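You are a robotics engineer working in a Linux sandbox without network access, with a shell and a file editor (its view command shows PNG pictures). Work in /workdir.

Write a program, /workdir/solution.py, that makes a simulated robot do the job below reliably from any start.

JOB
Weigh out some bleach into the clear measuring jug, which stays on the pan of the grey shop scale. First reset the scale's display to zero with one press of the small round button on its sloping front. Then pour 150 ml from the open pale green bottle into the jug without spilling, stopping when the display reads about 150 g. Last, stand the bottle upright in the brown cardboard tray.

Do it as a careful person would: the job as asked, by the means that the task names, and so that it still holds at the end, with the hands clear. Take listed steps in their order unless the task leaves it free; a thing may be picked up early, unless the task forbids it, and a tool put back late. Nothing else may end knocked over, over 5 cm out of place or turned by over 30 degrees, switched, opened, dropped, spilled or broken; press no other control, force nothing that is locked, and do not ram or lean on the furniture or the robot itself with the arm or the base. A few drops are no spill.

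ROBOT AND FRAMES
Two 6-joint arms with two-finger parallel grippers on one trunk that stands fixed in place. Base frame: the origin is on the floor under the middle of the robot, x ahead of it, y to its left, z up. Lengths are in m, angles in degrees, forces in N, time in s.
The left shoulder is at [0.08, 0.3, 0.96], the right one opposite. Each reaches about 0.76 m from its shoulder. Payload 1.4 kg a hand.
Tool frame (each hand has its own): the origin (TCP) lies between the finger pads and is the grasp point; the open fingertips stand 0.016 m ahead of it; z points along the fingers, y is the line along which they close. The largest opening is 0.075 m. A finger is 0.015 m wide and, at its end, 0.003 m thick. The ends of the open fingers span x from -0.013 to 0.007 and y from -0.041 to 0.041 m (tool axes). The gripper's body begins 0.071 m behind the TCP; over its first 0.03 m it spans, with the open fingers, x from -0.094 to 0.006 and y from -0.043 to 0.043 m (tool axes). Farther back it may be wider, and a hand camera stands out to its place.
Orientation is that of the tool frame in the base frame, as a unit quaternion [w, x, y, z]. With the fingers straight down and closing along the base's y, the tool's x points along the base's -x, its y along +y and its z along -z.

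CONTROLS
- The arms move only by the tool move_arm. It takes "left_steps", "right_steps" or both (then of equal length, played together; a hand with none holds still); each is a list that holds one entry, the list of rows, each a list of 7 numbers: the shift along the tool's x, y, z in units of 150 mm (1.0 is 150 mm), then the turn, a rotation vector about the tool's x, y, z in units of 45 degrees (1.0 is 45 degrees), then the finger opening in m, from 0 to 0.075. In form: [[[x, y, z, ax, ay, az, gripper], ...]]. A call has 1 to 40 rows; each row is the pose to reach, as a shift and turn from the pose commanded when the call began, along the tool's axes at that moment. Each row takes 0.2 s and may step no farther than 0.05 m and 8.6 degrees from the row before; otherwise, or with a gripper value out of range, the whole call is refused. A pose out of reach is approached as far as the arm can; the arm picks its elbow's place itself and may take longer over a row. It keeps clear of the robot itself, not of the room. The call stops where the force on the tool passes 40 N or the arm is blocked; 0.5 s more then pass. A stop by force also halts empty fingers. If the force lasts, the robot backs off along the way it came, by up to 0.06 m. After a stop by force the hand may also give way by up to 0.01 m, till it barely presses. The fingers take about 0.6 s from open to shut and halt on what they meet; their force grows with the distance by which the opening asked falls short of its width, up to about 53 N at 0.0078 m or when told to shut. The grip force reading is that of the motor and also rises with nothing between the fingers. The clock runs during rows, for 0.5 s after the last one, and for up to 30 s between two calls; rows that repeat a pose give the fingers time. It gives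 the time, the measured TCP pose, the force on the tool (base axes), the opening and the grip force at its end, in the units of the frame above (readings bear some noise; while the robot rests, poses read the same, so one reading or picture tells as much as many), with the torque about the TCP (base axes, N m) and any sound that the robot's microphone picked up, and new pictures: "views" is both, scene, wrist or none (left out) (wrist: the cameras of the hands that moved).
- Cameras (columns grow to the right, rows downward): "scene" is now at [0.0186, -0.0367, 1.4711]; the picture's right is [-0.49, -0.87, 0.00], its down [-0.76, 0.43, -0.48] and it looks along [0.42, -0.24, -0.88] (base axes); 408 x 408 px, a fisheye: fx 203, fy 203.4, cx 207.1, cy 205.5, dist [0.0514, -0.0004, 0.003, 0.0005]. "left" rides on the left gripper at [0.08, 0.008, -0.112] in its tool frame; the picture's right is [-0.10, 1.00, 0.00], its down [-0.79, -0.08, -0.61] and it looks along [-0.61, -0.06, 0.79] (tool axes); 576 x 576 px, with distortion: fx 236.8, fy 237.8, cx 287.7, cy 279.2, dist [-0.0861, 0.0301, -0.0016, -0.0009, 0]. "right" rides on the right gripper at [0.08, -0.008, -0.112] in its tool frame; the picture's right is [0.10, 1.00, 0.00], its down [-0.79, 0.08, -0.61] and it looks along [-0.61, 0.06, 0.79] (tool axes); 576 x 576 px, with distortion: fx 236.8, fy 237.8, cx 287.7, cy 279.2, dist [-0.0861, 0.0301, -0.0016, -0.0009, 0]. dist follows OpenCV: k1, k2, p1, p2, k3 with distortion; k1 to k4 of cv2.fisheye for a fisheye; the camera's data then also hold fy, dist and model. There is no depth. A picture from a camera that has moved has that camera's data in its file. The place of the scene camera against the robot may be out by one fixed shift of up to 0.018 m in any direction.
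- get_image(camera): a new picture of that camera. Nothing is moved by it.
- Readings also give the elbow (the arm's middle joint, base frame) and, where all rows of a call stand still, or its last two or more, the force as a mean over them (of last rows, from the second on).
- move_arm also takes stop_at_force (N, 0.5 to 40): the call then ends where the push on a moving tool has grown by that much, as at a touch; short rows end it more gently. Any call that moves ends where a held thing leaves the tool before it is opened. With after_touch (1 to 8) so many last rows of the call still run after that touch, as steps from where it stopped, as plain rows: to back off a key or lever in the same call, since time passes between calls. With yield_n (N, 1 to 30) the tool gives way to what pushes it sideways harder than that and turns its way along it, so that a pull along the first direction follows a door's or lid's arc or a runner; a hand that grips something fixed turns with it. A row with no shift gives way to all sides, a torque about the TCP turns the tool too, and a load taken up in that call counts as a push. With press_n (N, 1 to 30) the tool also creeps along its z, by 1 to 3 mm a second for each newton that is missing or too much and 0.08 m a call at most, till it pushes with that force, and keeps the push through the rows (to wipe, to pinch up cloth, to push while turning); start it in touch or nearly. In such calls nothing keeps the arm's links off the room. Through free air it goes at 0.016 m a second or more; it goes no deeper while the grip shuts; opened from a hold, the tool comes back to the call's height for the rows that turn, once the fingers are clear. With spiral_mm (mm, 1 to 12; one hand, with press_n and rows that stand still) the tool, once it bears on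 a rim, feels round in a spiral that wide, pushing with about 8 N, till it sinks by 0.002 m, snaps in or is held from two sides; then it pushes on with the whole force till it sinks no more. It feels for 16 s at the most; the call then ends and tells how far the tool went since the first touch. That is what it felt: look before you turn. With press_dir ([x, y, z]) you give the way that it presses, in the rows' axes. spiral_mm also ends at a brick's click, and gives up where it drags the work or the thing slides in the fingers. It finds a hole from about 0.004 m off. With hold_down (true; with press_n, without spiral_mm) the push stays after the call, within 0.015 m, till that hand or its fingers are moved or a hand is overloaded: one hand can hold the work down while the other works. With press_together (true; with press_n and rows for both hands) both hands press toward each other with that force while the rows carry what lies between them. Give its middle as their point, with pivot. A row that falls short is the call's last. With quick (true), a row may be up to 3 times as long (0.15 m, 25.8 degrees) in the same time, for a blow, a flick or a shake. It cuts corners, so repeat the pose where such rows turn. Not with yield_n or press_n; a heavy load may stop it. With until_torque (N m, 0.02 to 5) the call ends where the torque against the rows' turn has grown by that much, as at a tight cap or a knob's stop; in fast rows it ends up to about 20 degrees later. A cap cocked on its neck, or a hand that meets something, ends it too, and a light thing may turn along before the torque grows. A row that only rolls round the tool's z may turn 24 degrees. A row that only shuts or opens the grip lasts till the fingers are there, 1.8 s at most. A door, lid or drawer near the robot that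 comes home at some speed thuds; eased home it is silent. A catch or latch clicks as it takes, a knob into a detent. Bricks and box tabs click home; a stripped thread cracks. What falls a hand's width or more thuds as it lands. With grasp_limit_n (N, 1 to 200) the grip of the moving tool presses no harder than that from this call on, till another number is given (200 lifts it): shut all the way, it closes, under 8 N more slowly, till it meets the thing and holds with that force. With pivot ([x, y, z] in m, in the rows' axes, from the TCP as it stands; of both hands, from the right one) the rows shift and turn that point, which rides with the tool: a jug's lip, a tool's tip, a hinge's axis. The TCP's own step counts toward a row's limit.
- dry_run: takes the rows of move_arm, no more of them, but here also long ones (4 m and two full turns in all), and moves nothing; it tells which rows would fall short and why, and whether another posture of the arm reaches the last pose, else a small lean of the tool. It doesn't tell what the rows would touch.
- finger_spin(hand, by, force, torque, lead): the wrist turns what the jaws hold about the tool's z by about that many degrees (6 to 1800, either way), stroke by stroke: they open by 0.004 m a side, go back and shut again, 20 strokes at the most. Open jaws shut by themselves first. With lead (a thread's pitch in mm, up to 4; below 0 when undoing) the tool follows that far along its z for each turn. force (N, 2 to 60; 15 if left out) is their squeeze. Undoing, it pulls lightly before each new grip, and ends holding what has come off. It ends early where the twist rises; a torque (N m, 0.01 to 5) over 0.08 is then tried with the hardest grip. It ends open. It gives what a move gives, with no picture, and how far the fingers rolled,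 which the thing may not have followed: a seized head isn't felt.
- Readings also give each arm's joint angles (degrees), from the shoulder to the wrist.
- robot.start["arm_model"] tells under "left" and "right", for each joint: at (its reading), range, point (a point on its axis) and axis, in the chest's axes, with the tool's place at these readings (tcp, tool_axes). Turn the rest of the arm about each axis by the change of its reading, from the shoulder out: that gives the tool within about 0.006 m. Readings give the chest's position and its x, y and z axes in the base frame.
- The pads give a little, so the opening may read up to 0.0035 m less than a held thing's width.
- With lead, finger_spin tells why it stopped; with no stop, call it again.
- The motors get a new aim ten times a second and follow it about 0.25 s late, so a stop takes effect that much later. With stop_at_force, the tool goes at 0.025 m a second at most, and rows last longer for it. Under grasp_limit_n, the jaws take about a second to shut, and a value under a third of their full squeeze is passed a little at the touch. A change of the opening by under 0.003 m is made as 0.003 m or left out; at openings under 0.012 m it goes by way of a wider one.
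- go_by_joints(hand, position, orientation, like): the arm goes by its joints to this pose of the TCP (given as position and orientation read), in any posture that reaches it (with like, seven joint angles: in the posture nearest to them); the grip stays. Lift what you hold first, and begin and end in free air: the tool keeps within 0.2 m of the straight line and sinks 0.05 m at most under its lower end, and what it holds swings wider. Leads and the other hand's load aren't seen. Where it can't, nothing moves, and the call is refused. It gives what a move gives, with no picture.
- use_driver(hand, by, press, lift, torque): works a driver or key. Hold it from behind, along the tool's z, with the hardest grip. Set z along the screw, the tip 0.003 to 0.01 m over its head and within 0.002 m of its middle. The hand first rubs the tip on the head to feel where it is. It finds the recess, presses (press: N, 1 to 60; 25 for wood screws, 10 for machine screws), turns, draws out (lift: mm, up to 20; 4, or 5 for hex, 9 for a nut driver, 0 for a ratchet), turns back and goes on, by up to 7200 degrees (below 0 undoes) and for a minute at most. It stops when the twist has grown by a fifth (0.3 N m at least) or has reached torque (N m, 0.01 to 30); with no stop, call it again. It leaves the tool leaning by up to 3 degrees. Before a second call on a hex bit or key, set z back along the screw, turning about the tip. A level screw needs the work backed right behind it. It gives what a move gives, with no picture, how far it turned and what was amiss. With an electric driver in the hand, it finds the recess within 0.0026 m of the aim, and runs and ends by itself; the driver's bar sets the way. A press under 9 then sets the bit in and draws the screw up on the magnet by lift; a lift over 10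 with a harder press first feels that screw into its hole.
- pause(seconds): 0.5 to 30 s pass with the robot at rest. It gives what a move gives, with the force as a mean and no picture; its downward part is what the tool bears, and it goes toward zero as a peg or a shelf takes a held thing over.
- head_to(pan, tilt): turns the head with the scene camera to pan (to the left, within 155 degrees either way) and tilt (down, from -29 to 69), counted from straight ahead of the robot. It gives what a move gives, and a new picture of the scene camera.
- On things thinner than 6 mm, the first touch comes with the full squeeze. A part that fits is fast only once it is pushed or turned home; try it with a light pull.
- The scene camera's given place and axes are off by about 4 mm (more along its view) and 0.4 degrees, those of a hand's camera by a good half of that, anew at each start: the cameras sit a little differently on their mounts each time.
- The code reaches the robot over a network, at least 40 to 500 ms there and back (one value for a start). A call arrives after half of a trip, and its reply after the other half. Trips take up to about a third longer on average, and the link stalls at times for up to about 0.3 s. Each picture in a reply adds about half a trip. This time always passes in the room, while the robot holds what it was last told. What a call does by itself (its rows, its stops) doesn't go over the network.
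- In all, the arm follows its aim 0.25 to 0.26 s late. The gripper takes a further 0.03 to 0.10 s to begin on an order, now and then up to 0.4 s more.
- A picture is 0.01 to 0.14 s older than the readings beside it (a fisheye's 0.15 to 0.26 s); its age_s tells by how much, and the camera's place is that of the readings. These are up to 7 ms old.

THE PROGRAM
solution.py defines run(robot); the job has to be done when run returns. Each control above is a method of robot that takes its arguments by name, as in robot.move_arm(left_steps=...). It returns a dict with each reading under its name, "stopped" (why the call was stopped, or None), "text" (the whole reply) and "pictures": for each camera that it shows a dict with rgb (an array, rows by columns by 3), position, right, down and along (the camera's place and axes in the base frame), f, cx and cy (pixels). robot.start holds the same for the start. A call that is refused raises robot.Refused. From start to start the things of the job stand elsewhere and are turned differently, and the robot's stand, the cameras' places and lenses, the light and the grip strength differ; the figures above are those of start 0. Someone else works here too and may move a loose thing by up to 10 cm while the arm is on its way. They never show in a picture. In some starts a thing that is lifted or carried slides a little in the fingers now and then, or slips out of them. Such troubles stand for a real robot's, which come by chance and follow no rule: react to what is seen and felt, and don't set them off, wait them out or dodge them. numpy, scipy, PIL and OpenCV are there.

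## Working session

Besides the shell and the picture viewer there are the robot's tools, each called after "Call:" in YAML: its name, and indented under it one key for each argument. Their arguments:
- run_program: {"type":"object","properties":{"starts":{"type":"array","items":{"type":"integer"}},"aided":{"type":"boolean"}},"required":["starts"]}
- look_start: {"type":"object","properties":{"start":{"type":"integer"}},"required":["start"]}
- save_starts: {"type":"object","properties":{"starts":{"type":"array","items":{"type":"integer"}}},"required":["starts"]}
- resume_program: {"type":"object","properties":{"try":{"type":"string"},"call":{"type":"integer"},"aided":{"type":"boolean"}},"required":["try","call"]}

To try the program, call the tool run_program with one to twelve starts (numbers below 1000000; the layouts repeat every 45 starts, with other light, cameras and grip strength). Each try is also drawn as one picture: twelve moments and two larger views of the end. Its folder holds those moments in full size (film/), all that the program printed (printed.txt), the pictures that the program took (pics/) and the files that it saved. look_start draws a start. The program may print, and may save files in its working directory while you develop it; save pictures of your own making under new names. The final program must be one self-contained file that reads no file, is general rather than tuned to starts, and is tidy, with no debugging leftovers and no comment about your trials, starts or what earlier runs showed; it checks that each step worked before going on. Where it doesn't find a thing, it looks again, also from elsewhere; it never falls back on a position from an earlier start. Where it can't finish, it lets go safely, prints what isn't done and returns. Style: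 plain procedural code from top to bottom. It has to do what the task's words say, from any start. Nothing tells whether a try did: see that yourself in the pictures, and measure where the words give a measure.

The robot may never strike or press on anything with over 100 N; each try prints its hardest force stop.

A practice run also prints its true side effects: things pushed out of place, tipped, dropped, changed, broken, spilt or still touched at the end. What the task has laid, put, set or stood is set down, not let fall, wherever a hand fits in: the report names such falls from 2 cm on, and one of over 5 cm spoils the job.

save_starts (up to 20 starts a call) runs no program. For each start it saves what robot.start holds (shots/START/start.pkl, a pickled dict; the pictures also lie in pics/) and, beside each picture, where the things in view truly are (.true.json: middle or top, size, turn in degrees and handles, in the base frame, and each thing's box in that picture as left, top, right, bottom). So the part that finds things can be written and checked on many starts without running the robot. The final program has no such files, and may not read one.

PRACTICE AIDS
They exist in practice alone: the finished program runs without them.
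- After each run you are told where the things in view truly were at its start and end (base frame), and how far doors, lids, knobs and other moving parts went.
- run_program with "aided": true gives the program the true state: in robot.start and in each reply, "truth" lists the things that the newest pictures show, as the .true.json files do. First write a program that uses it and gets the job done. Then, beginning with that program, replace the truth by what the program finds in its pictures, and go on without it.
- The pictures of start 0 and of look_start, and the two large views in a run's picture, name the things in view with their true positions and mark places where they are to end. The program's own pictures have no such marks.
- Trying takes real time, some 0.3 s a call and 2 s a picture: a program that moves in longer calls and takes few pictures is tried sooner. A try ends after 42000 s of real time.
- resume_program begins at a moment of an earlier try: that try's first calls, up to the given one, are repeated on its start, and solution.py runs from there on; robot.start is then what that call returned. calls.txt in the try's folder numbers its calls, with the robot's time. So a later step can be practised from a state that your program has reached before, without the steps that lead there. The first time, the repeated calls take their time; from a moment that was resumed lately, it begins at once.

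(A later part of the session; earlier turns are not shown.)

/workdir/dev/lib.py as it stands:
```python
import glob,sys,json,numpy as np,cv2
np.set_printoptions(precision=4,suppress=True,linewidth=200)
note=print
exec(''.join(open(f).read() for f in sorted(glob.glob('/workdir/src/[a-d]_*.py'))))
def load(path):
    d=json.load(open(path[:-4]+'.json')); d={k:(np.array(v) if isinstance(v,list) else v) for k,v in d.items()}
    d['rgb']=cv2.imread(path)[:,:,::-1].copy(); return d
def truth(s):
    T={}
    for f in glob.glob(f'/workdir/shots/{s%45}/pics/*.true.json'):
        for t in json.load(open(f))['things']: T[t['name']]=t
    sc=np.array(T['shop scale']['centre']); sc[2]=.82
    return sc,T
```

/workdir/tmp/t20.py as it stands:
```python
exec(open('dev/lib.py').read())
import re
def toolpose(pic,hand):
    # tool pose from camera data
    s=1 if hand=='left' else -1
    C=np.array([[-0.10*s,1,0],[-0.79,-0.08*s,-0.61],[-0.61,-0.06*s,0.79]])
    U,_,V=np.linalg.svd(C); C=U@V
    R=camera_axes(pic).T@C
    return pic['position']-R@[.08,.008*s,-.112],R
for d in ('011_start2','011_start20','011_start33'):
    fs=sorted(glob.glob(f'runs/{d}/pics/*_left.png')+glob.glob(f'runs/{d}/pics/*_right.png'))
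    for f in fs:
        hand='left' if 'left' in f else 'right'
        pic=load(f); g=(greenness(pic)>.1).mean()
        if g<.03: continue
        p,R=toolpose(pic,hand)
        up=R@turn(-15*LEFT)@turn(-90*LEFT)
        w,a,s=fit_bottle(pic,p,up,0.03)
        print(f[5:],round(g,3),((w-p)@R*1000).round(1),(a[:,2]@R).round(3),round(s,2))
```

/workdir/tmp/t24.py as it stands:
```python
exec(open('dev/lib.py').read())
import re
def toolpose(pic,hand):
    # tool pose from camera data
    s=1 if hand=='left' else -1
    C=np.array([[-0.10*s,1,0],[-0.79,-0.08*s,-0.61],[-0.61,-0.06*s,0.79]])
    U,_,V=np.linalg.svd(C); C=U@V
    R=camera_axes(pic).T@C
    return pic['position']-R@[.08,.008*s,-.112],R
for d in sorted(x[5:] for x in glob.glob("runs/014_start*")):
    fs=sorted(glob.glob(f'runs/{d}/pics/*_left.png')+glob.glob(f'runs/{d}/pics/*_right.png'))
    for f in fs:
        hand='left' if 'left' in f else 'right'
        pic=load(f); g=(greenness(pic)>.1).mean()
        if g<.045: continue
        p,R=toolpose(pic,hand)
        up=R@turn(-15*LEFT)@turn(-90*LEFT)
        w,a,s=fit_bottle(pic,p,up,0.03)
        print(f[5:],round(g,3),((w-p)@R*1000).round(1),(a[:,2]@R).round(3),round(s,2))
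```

```bash
cd /workdir && sed -e 's/for d in (.*/for d in sorted(x[5:] for x in glob.glob("runs\/014_start*")):/' -e 's/if g<.03: continue/if g<.045: continue/' tmp/t20.py > tmp/t24.py && python3 tmp/t24.py
```

```text
014_start0/pics/046_left.png 0.057 [-6.5 -1.2 24.1] [-0.965 -0.002 -0.261] 0.88
014_start0/pics/049_left.png 0.072 [ 0.2 -1.8  3.1] [-0.964 -0.001 -0.266] 0.64
014_start0/pics/054_left.png 0.067 [-1.6  0.7 13.2] [-0.978 -0.023 -0.209] 0.41
014_start0/pics/094_right.png 0.053 [-9.2  0.8 24.8] [-0.963  0.002 -0.27 ] 0.82
014_start0/pics/097_right.png 0.072 [-0.8 -0.7  2.9] [-0.964  0.004 -0.266] 0.67
014_start0/pics/102_right.png 0.069 [-3.1  2.  11.9] [-0.937 -0.005 -0.35 ] 0.33
014_start0/pics/245_right.png 0.067 [-3.2  2.2 12.8] [-0.981  0.032 -0.192] 0.38
014_start14/pics/041_left.png 0.049 [-10.6   0.8  55.5] [-0.967 -0.    -0.256] 0.91
014_start14/pics/043_left.png 0.07 [-3.2  1.4 28. ] [-0.967 -0.002 -0.253] 0.83
014_start14/pics/046_left.png 0.089 [3.1 0.8 6.4] [-0.967 -0.001 -0.256] 0.61
014_start14/pics/051_left.png 0.073 [15.7  1.2 22. ] [-0.946 -0.042 -0.32 ] 0.5
014_start14/pics/084_right.png 0.057 [-7.3  1.  26. ] [-0.965  0.004 -0.262] 0.91
014_start14/pics/087_right.png 0.072 [-1.9  2.7  7.6] [-0.944 -0.017 -0.331] 0.57
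014_start14/pics/092_right.png 0.064 [ 7.1  1.1 16.6] [-0.962 -0.007 -0.274] 0.43
014_start14/pics/200_right.png 0.066 [-3.9  0.4 27.6] [-0.977 -0.021 -0.211] 0.49
014_start18/pics/044_left.png 0.056 [-6.4 -2.4 27.6] [-0.961  0.003 -0.275] 0.92
014_start18/pics/046_left.png 0.073 [-0.5 -1.5  6.8] [-0.961  0.003 -0.276] 0.64
014_start18/pics/051_left.png 0.066 [-3.7  0.9 16.1] [-0.962  0.009 -0.274] 0.36
014_start18/pics/087_right.png 0.049 [-9.1 -0.9 24.4] [-0.961  0.006 -0.276] 0.77
014_start18/pics/090_right.png 0.066 [-2.9 -0.3  7.1] [-0.952  0.007 -0.308] 0.56
014_start18/pics/095_right.png 0.058 [14.3  2.9 12.4] [-0.912  0.019 -0.41 ] 0.39
014_start18/pics/251_right.png 0.067 [17.2  4.7 -6.4] [-0.95  -0.062 -0.305] 0.41
014_start20/pics/044_left.png 0.059 [-5.1 -2.4 28.2] [-0.964 -0.005 -0.264] 0.88
014_start20/pics/046_left.png 0.077 [ 2.8 -2.8  6. ] [-0.966 -0.004 -0.258] 0.62
014_start20/pics/051_left.png 0.067 [-0.  -3.1 17.9] [-0.974 -0.005 -0.226] 0.28
014_start20/pics/087_right.png 0.056 [-1.3 -2.4 25.5] [-0.971  0.004 -0.238] 0.88
014_start20/pics/090_right.png 0.064 [ 2.9 -3.1  5. ] [-0.969  0.005 -0.245] 0.66
014_start20/pics/096_right.png 0.056 [ 0.7  1.4 15. ] [-0.948  0.046 -0.317] 0.31
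014_start20/pics/208_right.png 0.059 [ 0.4  2.4 11.9] [-0.965 -0.012 -0.263] 0.26
014_start21/pics/000_left.png 0.054 [ 0. -0. -0.] [-0.966  0.    -0.259] 0.0
014_start21/pics/044_left.png 0.057 [-3.4 -1.  27. ] [-0.965 -0.003 -0.261] 0.81
014_start21/pics/047_left.png 0.068 [ 3.  -0.9  7.1] [-0.967 -0.001 -0.255] 0.65
014_start21/pics/052_left.png 0.06 [ 1.  -2.2 14.9] [-0.931 -0.032 -0.364] 0.4
014_start21/pics/087_right.png 0.058 [-5.4 -1.1 26.2] [-0.965  0.005 -0.264] 0.86
014_start21/pics/090_right.png 0.071 [-1.9 -1.3  7.8] [-0.95   0.004 -0.311] 0.52
014_start21/pics/095_right.png 0.065 [-1.  -0.5 15.3] [-0.936 -0.019 -0.351] 0.38
014_start21/pics/203_right.png 0.068 [ 2.   1.2 19.2] [-0.972  0.026 -0.233] 0.28
014_start25/pics/041_left.png 0.047 [-7.2 -0.9 53.5] [-0.97  -0.009 -0.241] 0.92
014_start25/pics/045_left.png 0.068 [-0.9 -3.3 23.6] [-0.967 -0.004 -0.254] 0.81
014_start25/pics/047_left.png 0.081 [ 0.3 -1.2  4.4] [-0.968 -0.008 -0.252] 0.56
014_start25/pics/052_left.png 0.073 [ 1.1  0.5 10.1] [-0.955 -0.017 -0.296] 0.34
014_start25/pics/085_right.png 0.048 [-9.8  2.4 55.6] [-0.965 -0.    -0.261] 0.9
014_start25/pics/087_right.png 0.072 [-1.3  3.9 25.1] [-0.967 -0.002 -0.255] 0.83
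014_start25/pics/091_right.png 0.086 [-1.8  1.1  6.8] [-0.967  0.004 -0.253] 0.51
014_start25/pics/096_right.png 0.08 [-1.  -2.9 13.7] [-0.955 -0.003 -0.297] 0.39
014_start25/pics/210_right.png 0.082 [-0.8 -2.5 14.8] [-0.964 -0.    -0.265] 0.35
014_start3/pics/041_left.png 0.047 [-14.3   2.   55.3] [-0.967 -0.002 -0.256] 0.94
014_start3/pics/043_left.png 0.067 [-5.5  1.9 26.6] [-0.965 -0.004 -0.262] 0.84
014_start3/pics/045_left.png 0.086 [1.1 1.5 5.6] [-0.964 -0.004 -0.264] 0.62
014_start3/pics/050_left.png 0.077 [ 2.1 -0.4 11.7] [-0.953 -0.009 -0.303] 0.31
014_start3/pics/085_right.png 0.047 [-8.1 -0.8 53.3] [-0.97  -0.    -0.243] 0.9
014_start3/pics/088_right.png 0.066 [-2.7 -1.  23.7] [-0.966  0.004 -0.257] 0.86
014_start3/pics/091_right.png 0.08 [ 0.5 -0.8  3.5] [-0.964  0.007 -0.264] 0.67
014_start3/pics/096_right.png 0.074 [ 1.2  1.1 10.5] [-0.953  0.013 -0.304] 0.39
014_start3/pics/214_right.png 0.076 [-1.6  0.9 11.5] [-0.941 -0.002 -0.339] 0.35
014_start5/pics/044_left.png 0.06 [-2.7 -2.5 25.5] [-0.966 -0.002 -0.26 ] 0.86
014_start5/pics/047_left.png 0.072 [ 3.7 -2.8  4.7] [-0.964 -0.003 -0.267] 0.67
014_start5/pics/052_left.png 0.066 [ 0.9 -1.9 13.1] [-0.962 -0.004 -0.274] 0.48
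014_start5/pics/089_right.png 0.055 [-4.4 -0.8 25.5] [-0.967 -0.003 -0.256] 0.85
014_start5/pics/092_right.png 0.068 [ 2.2 -1.1  3.8] [-0.964 -0.003 -0.267] 0.64
014_start5/pics/097_right.png 0.064 [ 0.4 -1.5 12.1] [-0.936 -0.025 -0.352] 0.35
014_start5/pics/212_right.png 0.063 [-0.1 -0.9 13. ] [-0.978  0.015 -0.21 ] 0.38
014_start7/pics/000_left.png 0.05 [-0. -0.  0.] [-0.966 -0.    -0.259] 0.0
014_start7/pics/041_right.png 0.048 [-15.2  -1.4  53.7] [-0.966  0.004 -0.258] 0.97
014_start7/pics/043_right.png 0.067 [-6.7 -0.3 24.2] [-0.966  0.005 -0.26 ] 0.83
014_start7/pics/046_right.png 0.088 [-0.4  0.6  3.9] [-0.965  0.009 -0.261] 0.67
014_start7/pics/051_right.png 0.08 [-12.7   2.2  18.8] [-0.912 -0.033 -0.409] 0.36
014_start7/pics/161_right.png 0.079 [-14.1   2.4  20. ] [-0.918 -0.046 -0.394] 0.38
014_start8/pics/041_left.png 0.06 [-3.4  1.7 27. ] [-0.967 -0.006 -0.257] 0.89
014_start8/pics/044_left.png 0.074 [1.9 1.1 5.7] [-0.965 -0.009 -0.261] 0.66
014_start8/pics/050_left.png 0.079 [39.6 -0.1 33.6] [-0.778  0.07  -0.625] 0.43
014_start8/pics/077_right.png 0.059 [-2.1 -0.4 24. ] [-0.966  0.006 -0.258] 0.82
014_start8/pics/080_right.png 0.069 [2.1 0.2 4.4] [-0.968  0.013 -0.252] 0.59
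014_start8/pics/085_right.png 0.064 [-0.5 -0.1 11.6] [-0.962  0.008 -0.272] 0.49
014_start8/pics/198_right.png 0.071 [-2.7  1.9  3.5] [-0.973 -0.045 -0.227] 0.41
```

```bash
cd /workdir && cat build.py && wc -l src/*.py && cat src/a_head.py src/b_pictures.py
```

```text
import glob,sys
final='final' in sys.argv
text=''
for f in sorted(glob.glob('/workdir/src/*.py')):
    if f.endswith('z_run.py') and not final: text+=open('/workdir/dev/devtools.py').read()
    text+=open(f).read()
if final: text=''.join(l for l in text.splitlines(True) if not l.rstrip().endswith('#dev'))
open('/workdir/solution.py','w').write(text)
compile(text,'solution.py','exec'); print(len(text.splitlines()),'lines')
  124 src/a_head.py
  114 src/b_pictures.py
  190 src/c_things.py
   50 src/d_display.py
   89 src/e_motion.py
  181 src/f_steps.py
   98 src/g_pour.py
   52 src/h_tray.py
   32 src/z_run.py
  930 total
"""Zero the shop scale, weigh 150 g of bleach into the jug and stand the bottle in the tray.

The right hand presses the button, pours and puts the bottle away. The left hand brings the bottle within
the right hand's reach, and then holds its camera where it sees the display, the jug and the bottle.
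"""
import cv2
import numpy as np
from scipy.ndimage import map_coordinates
from scipy.optimize import least_squares
from scipy.spatial.transform import Rotation

AHEAD, LEFT, UP = np.eye(3)

# The bottle: heights above its foot, and its radius at these heights.
BOTTLE_H = np.array([0, 4, 10, 18, 80, 88, 95, 100, 105, 111, 117, 123, 130, 140, 150,
                     158, 165, 172, 178, 184, 186, 201]) / 1000
BOTTLE_R = np.array([27, 30.5, 33, 34.5, 34.8, 34.6, 33.6, 31.9, 29.7, 28, 29.2, 31.4, 33.1, 33.7, 32.9,
                     31.2, 28.3, 24, 19, 13, 12, 11.8]) / 1000
WAIST, MOUTH, LABEL = 0.111, 0.201, (0.0225, 0.0795)

# The scale's parts, from the point on the counter under its middle.
COUNTER = 0.82
DIGITS = np.array([0.13, 0.0, 0.384])
PAN = np.array([[0.138, 0.158, 0.102], [-0.093, 0.158, 0.102], [-0.093, -0.158, 0.102], [0.138, -0.158, 0.102]])
BUTTON, BUTTON_SLOPE, BUTTON_RADIUS = np.array([-0.144, -0.06, 0.066]), 30.7, 0.009
JUG_RIM, JUG_RADIUS, JUG_SPOUT = np.array([-0.025, 0.0, 0.25]), 0.058, np.radians(40)
JUG_HEIGHT, JUG_FOOT, JUG_TAPER = 0.145, 0.05, 0.06
TRAY_HALF, TRAY_HEIGHT, MAP_STEP = np.array([0.15, 0.10]), 0.06, 0.005

# The weights that the display can show, and the shapes of its digits and of its " g".
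WEIGHTS = np.arange(0, 300, 5)
GLYPHS = [
    ". ..+++.      +### .. .+###+.   .+###+.      .+#+...#+++++..   .###+. ..++++++#+  .#####+   +####+.                 ",
    "  .#####.   .+#++.    +++++++  .+#+++++      ++++   ++#####+  .+#++#+..+####++++ .+#+++++...#+++++.                 ",
    "..##+.+#+. .##++#+. .+##+..+#+.+##...+#+    +#++#. +#+. ...  .+#+..##+  .....+#+..#+. .+#+.+#+..+#+.                ",
    " .#+   ++.  +  +#.    ..   .++ ...   .++   .#++++. .++       .#+    .       .++...#+.  +++.+#.  .+++        .... + .",
    ".+#+. .+++    .##+.       .+#+      .+#+.  ++..++. +#+....   .#+  .        .+#+ ..#+. .+++.+#.  .+++      .+######++",
    ".+#+.  ++#    .+#.  .    .+##.    +++++   .#+.+#+. .++####+. +#++###+     .+#+.   .+#++#+ .+#+. .#++     .++++..+#.+",
    ".+#+.  ++#    .##.  .   .+#++    .###+.  .##. +#+ .+##++++++..#++++##+    .++.    .++++#+ .+##+++#++     .+++. ..#.+",
    ".+#+. .+++  . .+++. .  .+##+.      .++#..++.  .++.  ..   ++#..#+.  .#+    +#+.  ..#+. .+++. +###++++     .+++. ..#.+",
    ".+#+. .+#+.   .#+#  . .+#+.     .    +#+.+#++++++#.      ++#..#+.  +#+   .+#+   ..#+.  +##   .. .+++.    .+++  ..#.+",
    " +#+. .+#.     +++   .+#+      +#+   .++.+#####++# .+.   ++# .#+.  ++#   .++.    .#+.  .+#. ..  .++..    .+#+. ..#.+",
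    " .++. .++.  .+++++ + .+++..... +##+..+#+      .+++ ###...+++. +#+..+#+   .++.   ..#+. .+##.+##..+#+.     .+++. .+#.+",
    ". +#####+. +########.+########..+######..     +#+  .+######.. .#####+.   +#+.    .+##+###. .#####+.       .###+#+#.+",
    "   .+#+..   .+...+.# .++++++++   .++++.       .++   .++#++.    .++++.    +#+.      .++++.   .++++.         .+#++.#.+",
    "                                                                                                                .#.+",
    "                                                                                                         .+++.  .#.+",
    "                                                                                                          .#######..",
    "                                                                                                            .++++. .",
]

# The robot: each arm's base, its resting pose, its wrist's reach from the shoulder, and places in the tool frame.
ARM_BASE = {"left": np.array([0.06, 0.3, 0.96]), "right": np.array([0.06, -0.3, 0.96])}
REST = {"left": ([0.33, 0.45, 1.08], 30, 35), "right": ([0.36, -0.2, 1.06], 18, 35)}
REACH, WRIST = 0.51, np.array([-0.044, 0.0, -0.24])
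FINGERTIP, ROLL_AXIS = np.array([-0.002, 0.0, 0.016]), np.array([-0.044, 0.0, 0.0])
OPEN, GRASP_PITCH, HELD_WAIST = 0.075, 15, np.array([0.0, 0.0, 0.012])

# Pouring: the grams wanted, the wrist's roll at which nothing flows yet, its most, and what a degree of it lets out.
WANTED, SAFE_ROLL, FULL_ROLL, GRAMS_PER_DEGREE = 150, 45, 114, 22

# Per hand: the commanded pose, the commanded opening, and the shift and turn that make up for the soft joints.
# For the hand that holds the bottle, the poses by which it came from the place where it took it.
aim, opening, allowance, route = {}, {}, {}, {}


# Geometry

def unit(v):
    return v / np.linalg.norm(v, axis=-1, keepdims=True)


def across(axis):
    """Two unit vectors square to the axis and to each other."""
    first = unit(np.cross(axis, np.eye(3)[np.argmin(np.abs(axis))]))
    return first, np.cross(axis, first)


def turn(degrees):
    """The matrix of a rotation vector."""
    return Rotation.from_rotvec(degrees, degrees=True).as_matrix()


def turn_of(matrix):
    """The rotation vector of a matrix."""
    return Rotation.from_matrix(matrix).as_rotvec(degrees=True)


def tool_axes(azimuth, pitch, roll=0.0):
    """Tool axes for fingers that point toward the azimuth and by pitch below the level."""
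    return Rotation.from_euler("ZYZ", [azimuth, 90 + pitch, roll], degrees=True).as_matrix()


def bearing(hand, point):
    """Azimuth and level distance of a point from an arm's upright axis."""
    x, y, _ = point - ARM_BASE[hand]
    return np.degrees(np.arctan2(y, x)), np.hypot(x, y)


def grid(*spans):
    return np.stack(np.meshgrid(*spans, indexing="ij"), -1).reshape(-1, len(spans))


def border(corners, count):
    """Points along a level outline whose corners run anticlockwise, with its outward normals."""
    sides = np.roll(corners, -1, axis=0) - corners
    parts = np.linspace(0.06, 0.94, count)[:, None]
    return (corners[:, None] + parts * sides[:, None]).reshape(-1, 3), np.repeat(unit(np.cross(sides, UP)), count, 0)


def circle(radius, angles):
    """Points on a level circle, with its outward normals."""
    outward = np.c_[np.cos(angles), np.sin(angles), np.zeros(len(angles))]
    return radius * outward, outward


def silhouette(eye, heights, radii, slopes):
    """Points and outward normals where the sides of an upright turned shape are seen edge on."""
    spread = np.arccos(np.clip((radii - slopes * (heights - eye[2])) / np.hypot(*eye[:2]), -1, 1))
    heights, radii, slopes = (np.tile(v, 2)[:, None] for v in (heights, radii, slopes))
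    points, outward = circle(radii, np.arctan2(eye[1], eye[0]) + np.r_[spread, -spread])
    return points + heights * UP, unit(outward - slopes * UP)


# Pictures

def camera_axes(pic):
    return np.array([pic["right"], pic["down"], pic["along"]], float)


def project(pic, points):
    x, y, z = np.moveaxis((points - np.asarray(pic["position"])) @ camera_axes(pic).T, -1, 0)
    k = pic["dist"]
    if pic["model"] == "fisheye":
        r = np.maximum(np.hypot(x, y), 1e-9)
        angle = np.arctan2(r, z)
        gain = angle * np.polyval([k[3], k[2], k[1], k[0], 1], angle * angle) / r
        u, v = x * gain, y * gain
    else:
        a, b = x / np.maximum(z, 1e-3), y / np.maximum(z, 1e-3)
        r2 = a * a + b * b
        gain = np.polyval([k[4], k[1], k[0], 1], r2)
        u = a * gain + 2 * k[2] * a * b + k[3] * (r2 + 2 * a * a)
        v = b * gain + k[2] * (r2 + 2 * b * b) + 2 * k[3] * a * b
    return np.stack([pic["cx"] + pic["f"] * u, pic["cy"] + pic["fy"] * v], -1) - 0.5


def ray(pic, pixel):
    matrix = np.array([[pic["f"], 0, pic["cx"]], [0, pic["fy"], pic["cy"]], [0, 0, 1]])
    undistort = cv2.fisheye.undistortPoints if pic["model"] == "fisheye" else cv2.undistortPoints
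    flat = undistort(np.reshape(pixel, (1, 1, 2)) + 0.5, matrix, np.array(pic["dist"], float))
    return unit(np.append(flat, 1) @ camera_axes(pic))


def sample(image, pixels):
    return map_coordinates(image, [pixels[..., 1], pixels[..., 0]], order=1, mode="nearest")


def balanced(pic, blur=0.6):
    """The picture with its colour cast taken out, so that the room is grey."""
    rgb = cv2.GaussianBlur(pic["rgb"].astype(np.float32), (0, 0), blur)
    lit = rgb[::4, ::4][rgb[::4, ::4].mean(2) > 35]
    return rgb / np.median(lit / lit.mean(1, keepdims=True), axis=0)


def greenness(pic, blur=0.6):
    rgb = balanced(pic, blur)
    return (rgb[..., 1] - 0.5 * (rgb[..., 0] + rgb[..., 2])) / (rgb.mean(2) + 20)


def brownness(pic):
    rgb = balanced(pic)
    return np.clip(((rgb[..., 0] - rgb[..., 2]) / (rgb.mean(2) + 20) - 0.15) / 0.2, 0, 1)


def darkness(pic, blur=0.6):
    return -np.log(cv2.GaussianBlur(pic["rgb"].astype(np.float32).mean(2), (0, 0), blur) + 15)


def edge_drops(pic, image, points, normals, band):
    """How much the image falls from band pixels inside of a model's edge to band pixels outside of it."""
    pixels = project(pic, points)
    outward = band * edge_normals(pic, points, normals)
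    return sample(image, pixels - outward) - sample(image, pixels + outward)


def edge_normals(pic, points, normals):
    return unit(project(pic, points + 0.001 * normals) - project(pic, points))


def best_shift(pic, image, contrast, points, normals, shifts, step):
    """The shift that lays an outline best on the edges of a bright patch of the image, and how well, from 0 to 1."""
    band = max(1.0, step * pic["f"] / np.linalg.norm(points.mean(0) - pic["position"]))
    soft = cv2.GaussianBlur(image, (0, 0), 0.4 * band)
    score = np.tanh(edge_drops(pic, soft, points + shifts[:, None], normals, band) / contrast).mean(1)
    return shifts[np.argmax(score)], score.max()


def fit_shape(pic, image, contrast, shape, origin, axes, search, step, lean):
    """Fit a shape that is brighter in the image than its surroundings, up to search metres from a guess.

    shape(eye) gives its edge points and their outward normals in its own frame. lean is how far, in degrees, it
    is likely to be turned from the guess. Gives its origin, its axes and the share of its edges that were seen.
    """
    eye = np.asarray(pic["position"])

    def edges_at(change):
        place, turned = origin + change[:3], turn(change[3:]) @ axes
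        points, normals = shape((eye - place) @ turned)
        return place + points @ turned.T, normals @ turned.T

    span, sight = np.arange(-search, search + 1e-6, step), unit(origin - eye)
    shifts = grid(np.linspace(-search, search, 9), span, span) @ np.array([sight, *across(sight)])
    change = np.r_[best_shift(pic, image, 2 * contrast, *edges_at(np.zeros(6)), shifts, step)[0], 0, 0, 0]
    pixel = np.linalg.norm(origin + change[:3] - eye) / pic["f"]
    ruler = np.linspace(-1, 1, 33)
    for reach in np.maximum(np.array([3, 2, 1.25, 0.75]) * step / pixel, 2.0):
        points, normals = edges_at(change)
        outward = edge_normals(pic, points, normals)[:, None]
        lines = project(pic, points)[:, None] + reach * ruler[:, None] * outward
        drop = sample(image, lines - 1.5 * outward) - sample(image, lines + 1.5 * outward)
        best = np.argmax(drop * (1 - 0.25 * ruler ** 2), axis=1)[:, None]
        peak = np.take_along_axis(drop, best, 1)
        weight = np.clip(drop - 0.7 * peak, 1e-9, None) * (reach * np.abs(ruler - ruler[best]) < 2.5)
        found = (lines * weight[..., None]).sum(1) / weight.sum(1, keepdims=True)
        seen = (peak[:, 0] > contrast) & np.all((found > 2) & (found < len(image) - 3), axis=1)

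        def misfit(change):
            gaps = ((project(pic, edges_at(change)[0]) - found) * outward[:, 0]).sum(1)
            return np.r_[gaps * seen, change[:3] / 0.1, change[3:] / lean]

        fit = least_squares(misfit, change, loss="cauchy", f_scale=max(0.7, reach / 4),
                            x_scale=[0.01] * 3 + [5] * 3, max_nfev=12)
        change = fit.x
    share = np.mean(seen & (np.abs(fit.fun[:-6]) < 0.6 + 0.0007 / pixel))
    return origin + change[:3], turn(change[3:]) @ axes, share
```

```bash
cd /workdir && cat src/c_things.py src/d_display.py
```

```text
# The things of the job

def find_digits(pic):
    """The pixel in the middle of the display's glowing green digits, or None."""
    rgb = balanced(pic, 1.0)
    glow = (rgb[..., 1] - np.maximum(rgb[..., 0], rgb[..., 2])) * (cv2.erode(rgb[..., 1], np.ones((15, 15))) < 45)
    glow *= greenness(pic, 2.0) > 0.24
    pooled = cv2.GaussianBlur(glow, (0, 0), 5)
    if pooled.max() < 4:
        return None
    _, labels = cv2.connectedComponents((pooled > 0.25 * pooled.max()).astype(np.uint8))
    rows, columns = np.nonzero(labels == labels.flat[np.argmax(pooled)])
    return np.average(np.c_[columns, rows], axis=0, weights=np.clip(glow[rows, columns], 1e-3, None))


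def find_scale(pic):
    """The point on the counter under the scale's middle, from its digits and its pan's edges, or None."""
    digits = find_digits(pic)
    if digits is None:
        return None
    places = pic["position"] + np.arange(0.55, 1.15, 0.003)[:, None] * ray(pic, digits) - DIGITS
    places = places[np.abs(places[:, 2] - COUNTER) < 0.04]
    if not len(places):
        return None
    places = (places[:, None] + grid([0.0], np.linspace(-0.006, 0.006, 5), [-0.003, 0, 0.003])).reshape(-1, 3)
    points, normals = border(PAN, 14)
    drops = edge_drops(pic, darkness(pic, 0.7), places[:, None] + points, normals, 1.0)
    score = np.abs(np.tanh(drops / 0.15).reshape(len(places), 4, -1).mean(2)) @ [1, 2, 1, 1] / 5
    note("scale", places[np.argmax(score)], score.max())  #dev
    return places[np.argmax(score)] if score.max() > 0.5 else None


def find_button(pic, guess, search):
    """The middle of the dark round button, or None."""
    rim = circle(BUTTON_RADIUS, np.radians(np.arange(0, 360, 15)))
    middle, _, share = fit_shape(pic, darkness(pic), 0.12, lambda eye: rim, guess, turn(-BUTTON_SLOPE * LEFT),
                                 search, 0.0012, 1.0)
    note("button", middle, round(share, 2))  #dev
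    return middle if share > 0.65 else None


def bottle_edges(eye):
    """The borders of the bottle's green parts, measured from its waist."""
    heights = np.r_[0.008, 0.013, 0.018, np.arange(0.085, 0.182, 0.004), 0.191, 0.196]
    below, radii, above = (np.interp(heights + off, BOTTLE_H, BOTTLE_R) for off in (-0.002, 0, 0.002))
    parts = [silhouette(eye, heights - WAIST, radii, (above - below) / 0.004)]
    level = eye[2] + WAIST
    for height, radius, far, sign in ((MOUTH, 0.0112, level > MOUTH, 1), (0.001, 0.0285, level < 0, -1),
                                      (LABEL[0], 0.0348, False, 1), (LABEL[1], 0.0348, False, -1)):
        ring = circle(radius, np.arctan2(eye[1], eye[0]) + np.pi * far + np.linspace(-0.9, 0.9, 7))[0]
        parts.append((ring + (height - WAIST) * UP, np.tile(sign * UP, (7, 1))))
    return np.vstack([part[0] for part in parts]), np.vstack([part[1] for part in parts])


def fit_bottle(pic, waist, axes, search=0.04, lean=5.0):
    """The bottle's waist and axes in a hand camera's picture, and the share of its outline that was seen."""
    return fit_shape(pic, np.clip(greenness(pic), 0, 0.14), 0.045, bottle_edges, waist, axes, search, 0.004, lean)


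def counter_map(scale, step):
    """Points on the counter's top, in rows along x and columns along y."""
    xs, ys = np.arange(-0.26, 0.34, step), np.arange(-0.8, 0.5, step)
    return scale + grid(xs, ys, [0.0]).reshape(len(xs), len(ys), 3)


def find_standing_bottle(pic, scale):
    """The waist of the bottle that stands on the counter in a scene picture, or None."""
    green = np.clip(greenness(pic), 0, 0.14)
    feet = counter_map(scale, 0.01).reshape(-1, 3)
    weights = {0.03: -2, 0.1: 1, 0.12: 1, 0.14: 1, 0.16: 1, 0.18: 1, 0.195: 1, 0.25: -3}
    score = sum(weight * sample(green, project(pic, feet + height * UP)) for height, weight in weights.items())
    score[np.linalg.norm(project(pic, feet + 0.15 * UP) - project(pic, scale + DIGITS), axis=1) < 25] = 0
    waist = feet[np.argmax(score)] + WAIST * UP
    points, normals = bottle_edges(pic["position"] - waist)
    span = np.arange(-0.05, 0.051, 0.002)
    shift, match = best_shift(pic, green, 0.09, waist + points, normals, grid(span, span, [0.0]), 0.005)
    note("bottle in scene", waist + shift, round(match, 2))  #dev
    return waist + shift if match > 0.35 else None


def tray_cover(pic, scale):
    """The counter's map, and how far each of its points looks covered by the brown tray, from 0 to 1."""
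    ground, brown = counter_map(scale, MAP_STEP), brownness(pic)
    return ground, np.minimum(*(sample(brown, project(pic, ground + height * UP)) for height in (0, TRAY_HEIGHT)))


def beyond(tray, points):
    """How far points lie outside of the tray's walls; below zero inside."""
    middle, axes = tray
    return (np.abs(((points - middle) @ axes)[..., :2]) - TRAY_HALF).max(-1)


def find_tray(pic, scale):
    """The tray's middle on the counter and its axes, the first along its length, or None."""
    ground, covered = tray_cover(pic, scale)
    span = np.arange(-42, 43) * MAP_STEP
    best, tray = 0.6, None
    for azimuth in range(0, 180, 3):
        axes = turn(azimuth * UP)
        outside = beyond((0, axes), grid(span, span, [0.0])).reshape(len(span), -1)
        inside = np.clip(0.5 - outside / MAP_STEP, 0, 1)
        kernel = (inside - (1 - inside) * (outside < 0.03)) / inside.sum()
        score = cv2.filter2D(covered, -1, kernel, borderType=cv2.BORDER_CONSTANT)
        if score.max() > best:
            best, tray = score.max(), (ground.reshape(-1, 3)[np.argmax(score)], axes)
    note("tray", tray and (tray[0], round(turn_of(tray[1])[2])), round(float(best), 2))  #dev
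    return tray


def tray_has_moved(pic, scale, tray):
    """Whether brown shows beside the tray's known place. This holds up where the arm hides much of the tray."""
    ground, covered = tray_cover(pic, scale)
    outside = beyond(tray, ground)
    note("stray cm2", round(float(covered[(outside > 0.012) & (outside < 0.11)].sum() * MAP_STEP ** 2 * 1e4), 1))  #dev
    return covered[(outside > 0.012) & (outside < 0.11)].sum() * MAP_STEP ** 2 > 0.001


def find_jug(pic, scale):
    """The middle of the jug's rim, from the dark shape of its body against the pan in a scene picture, or None."""
    foot = scale + JUG_RIM - JUG_HEIGHT * UP
    eye, heights = pic["position"] - foot, np.linspace(0.005, 0.07, 10)
    sides = silhouette(eye, heights, JUG_FOOT + JUG_TAPER * heights, np.full(len(heights), JUG_TAPER))
    front = circle(JUG_FOOT, np.arctan2(eye[1], eye[0]) + np.linspace(-1.2, 1.2, 14))
    points, normals = (np.vstack(part) for part in zip(sides, front))
    shifts = grid(np.arange(-0.03, 0.12, 0.002), np.arange(-0.12, 0.121, 0.002), [0.0])
    shift, match = best_shift(pic, darkness(pic), 0.08, foot + points, normals, shifts, 0.006)
    note("jug", shift, round(float(match), 2))  #dev
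    return scale + JUG_RIM + shift if match > 0.45 else None


def aimed(pic, point, pixel, lift=0.0, roll=0.0):
    """The picture with its camera's pose set right, so that a known point falls on its pixel."""
    position = pic["position"] + lift * UP
    sight = unit(point - position)
    axes = camera_axes(pic) @ (turn(roll * sight) @ turn(np.degrees(np.cross(ray(pic, pixel), sight)))).T
    return {**pic, "position": position, "right": axes[0], "down": axes[1], "along": axes[2]}


def true_camera(pic, scale, rim):
    """The pose of a hand's camera, from the digits and the thin bright line of the jug's rim, or None."""
    digits, dark = find_digits(pic), darkness(pic, 0.8)
    if digits is None:
        return None
    glint = np.pad(np.tanh((cv2.blur(dark, (1, 7)) - dark) / 0.025)[1:-1, 1:-1], 1)
    step, half, span = 0.0015, 55, np.arange(-100, 101)
    level = rim + grid(step * span, step * span, [0.0]).reshape(len(span), -1, 3)
    angles = np.radians(np.arange(360))
    lip, outward = circle(JUG_RADIUS / np.cos(np.maximum(JUG_SPOUT - np.abs(angles - np.pi), 0))[:, None], angles)
    kernel = np.zeros((2 * half + 1, 2 * half + 1), np.float32)
    rows, columns = (lip[:, :2] / step + half).round().astype(int).T
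    np.add.at(kernel, (rows, columns), np.abs(outward @ unit(rim - pic["position"])))
    inner, best, found = np.s_[half:-half, half:-half], 0.36, None
    for lift, roll in grid(np.arange(-0.03, 0.051, 0.003), np.arange(-6, 6.1, 1.5)):
        camera = aimed(pic, scale + DIGITS, digits, lift, roll)
        score = cv2.filter2D(sample(glint, project(camera, level)), -1, kernel / kernel.sum())[inner]
        if score.max() > best:
            camera["position"] = camera["position"] + rim - level[inner].reshape(-1, 3)[np.argmax(score)]
            best, found = score.max(), {key: value for key, value in camera.items() if key != "rgb"}
    note("camera", found and found["position"] - pic["position"], round(float(best), 2))  #dev
    return found


def find_mouth(side_pic, scene_pic, guess, axes):
    """The middle of the held bottle's mouth, or None.

    It lies on the ray to the dark hole in the side picture, where the green neck ends in the scene picture.
    """
    sight = unit(guess - side_pic["position"])
    plane, rough, fine = np.array(across(sight)), np.arange(-0.06, 0.061, 0.003), np.arange(-0.02, 0.021, 0.001)
    waist = guess - (MOUTH - WAIST) * axes[:, 2]
    points, normals = (part @ axes.T for part in bottle_edges((side_pic["position"] - waist) @ axes))
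    green = np.clip(greenness(side_pic), 0, 0.14)
    shift, body = best_shift(side_pic, green, 0.09, waist + points, normals, grid(rough, rough) @ plane, 0.005)
    points, normals = (part @ axes.T for part in circle(0.009, np.radians(np.arange(0, 360, 15))))
    mouth = guess + shift
    shift, hole = best_shift(side_pic, darkness(side_pic), 0.5, mouth + points, normals, grid(fine, fine) @ plane, 0.002)
    note("mouth", mouth + shift - guess, round(float(body), 2), round(float(hole), 2))  #dev
    if body < 0.25 or hole < 0.45:
        return None
    mouth = mouth + shift
    sight = unit(mouth - side_pic["position"])
    points, normals = circle(0.013, np.radians(np.arange(-20, 201, 10)))
    facing = np.array([UP, LEFT, AHEAD])
    shifts = grid(np.arange(-0.05, 0.051, 0.002), fine[8:-8:2]) @ np.array([sight, UP])
    green = np.clip(greenness(scene_pic), 0, 0.14)
    shift, neck = best_shift(scene_pic, green, 0.09, mouth + points @ facing, normals @ facing, shifts, 0.005)
    note("neck", shift, round(float(neck), 2))  #dev
    return mouth + shift * [1, 1, 0] if neck > 0.4 else mouth


# The scale's display

def lettering(grams):
    """A picture of the display's text for a weight."""
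    sheet = np.array([[" .+#".index(mark) / 3 for mark in row] for row in GLYPHS], np.float32)
    text = np.hstack([sheet[:, 10 * int(digit):10 * int(digit) + 10] for digit in str(grams)] + [sheet[:, 100:]])
    return cv2.GaussianBlur(np.kron(np.pad(text, 3), np.ones((2, 2), np.float32)), (0, 0), 2.2)


def standard(text):
    """A picture of bright text, brought to one place, size and slope."""
    m = cv2.moments(np.clip(text - 0.25 * text.max(), 0, None))
    slope = m["mu11"] / m["mu20"]
    width, height = np.sqrt(np.array([m["mu20"], m["mu02"] - slope * m["mu11"]]) / m["m00"])
    x, y = np.meshgrid(width * np.linspace(-2.0, 2.0, 72), height * np.linspace(-2.4, 2.6, 24))
    return sample(text, np.dstack([m["m10"] / m["m00"] + x, m["m01"] / m["m00"] + y + slope * x]))


def mismatch(text, model):
    """The part of the text that the model leaves unexplained, though it may be warped and blurred a little."""
    (down, right), (y, x) = np.gradient(model), np.indices(model.shape)
    terms = [model, model ** 2, np.ones_like(model), np.gradient(down, axis=0), np.gradient(right, axis=1),
             right, x * right, y * right, x * x * right, down, x * down, y * down]
    left_over = np.linalg.lstsq(np.reshape(terms, (len(terms), -1)).T, text.ravel(), rcond=None)[1]
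    return left_over.sum() / (text.size * text.var())


def display_text(pic, scale):
    """The glowing text as it looks from straight ahead, or None."""
    digits = find_digits(pic)
    if digits is None:
        return None
    face = grid([0.0], np.linspace(0.07, -0.07, 168), np.linspace(0.03, -0.03, 72)).reshape(168, 72, 3)
    pixels = project(aimed(pic, scale + DIGITS, digits), scale + DIGITS + face.swapaxes(0, 1))
    rgb = balanced(pic, 0.5)
    glow = sample(cv2.GaussianBlur(rgb[..., 1] - 0.5 * (rgb[..., 0] + rgb[..., 2]), (0, 0), 1.5), pixels)
    return sample(rgb[..., 1], pixels) * np.clip(6 * glow / glow.max() - 1.2, 0, 1)


def read_display(pic, scale, weights=WEIGHTS):
    """Which of the weights the display shows, or None where that can't be made out."""
    text = display_text(pic, scale)
    if text is None:
        return None
    text = standard(text)
    errors = np.array([mismatch(text, standard(lettering(grams))) for grams in weights])
    note("display", weights[np.argsort(errors)[:2]], np.sort(errors)[:2].round(3))  #dev
    return int(weights[np.argmin(errors)]) if errors.min() < 0.12 else None
```

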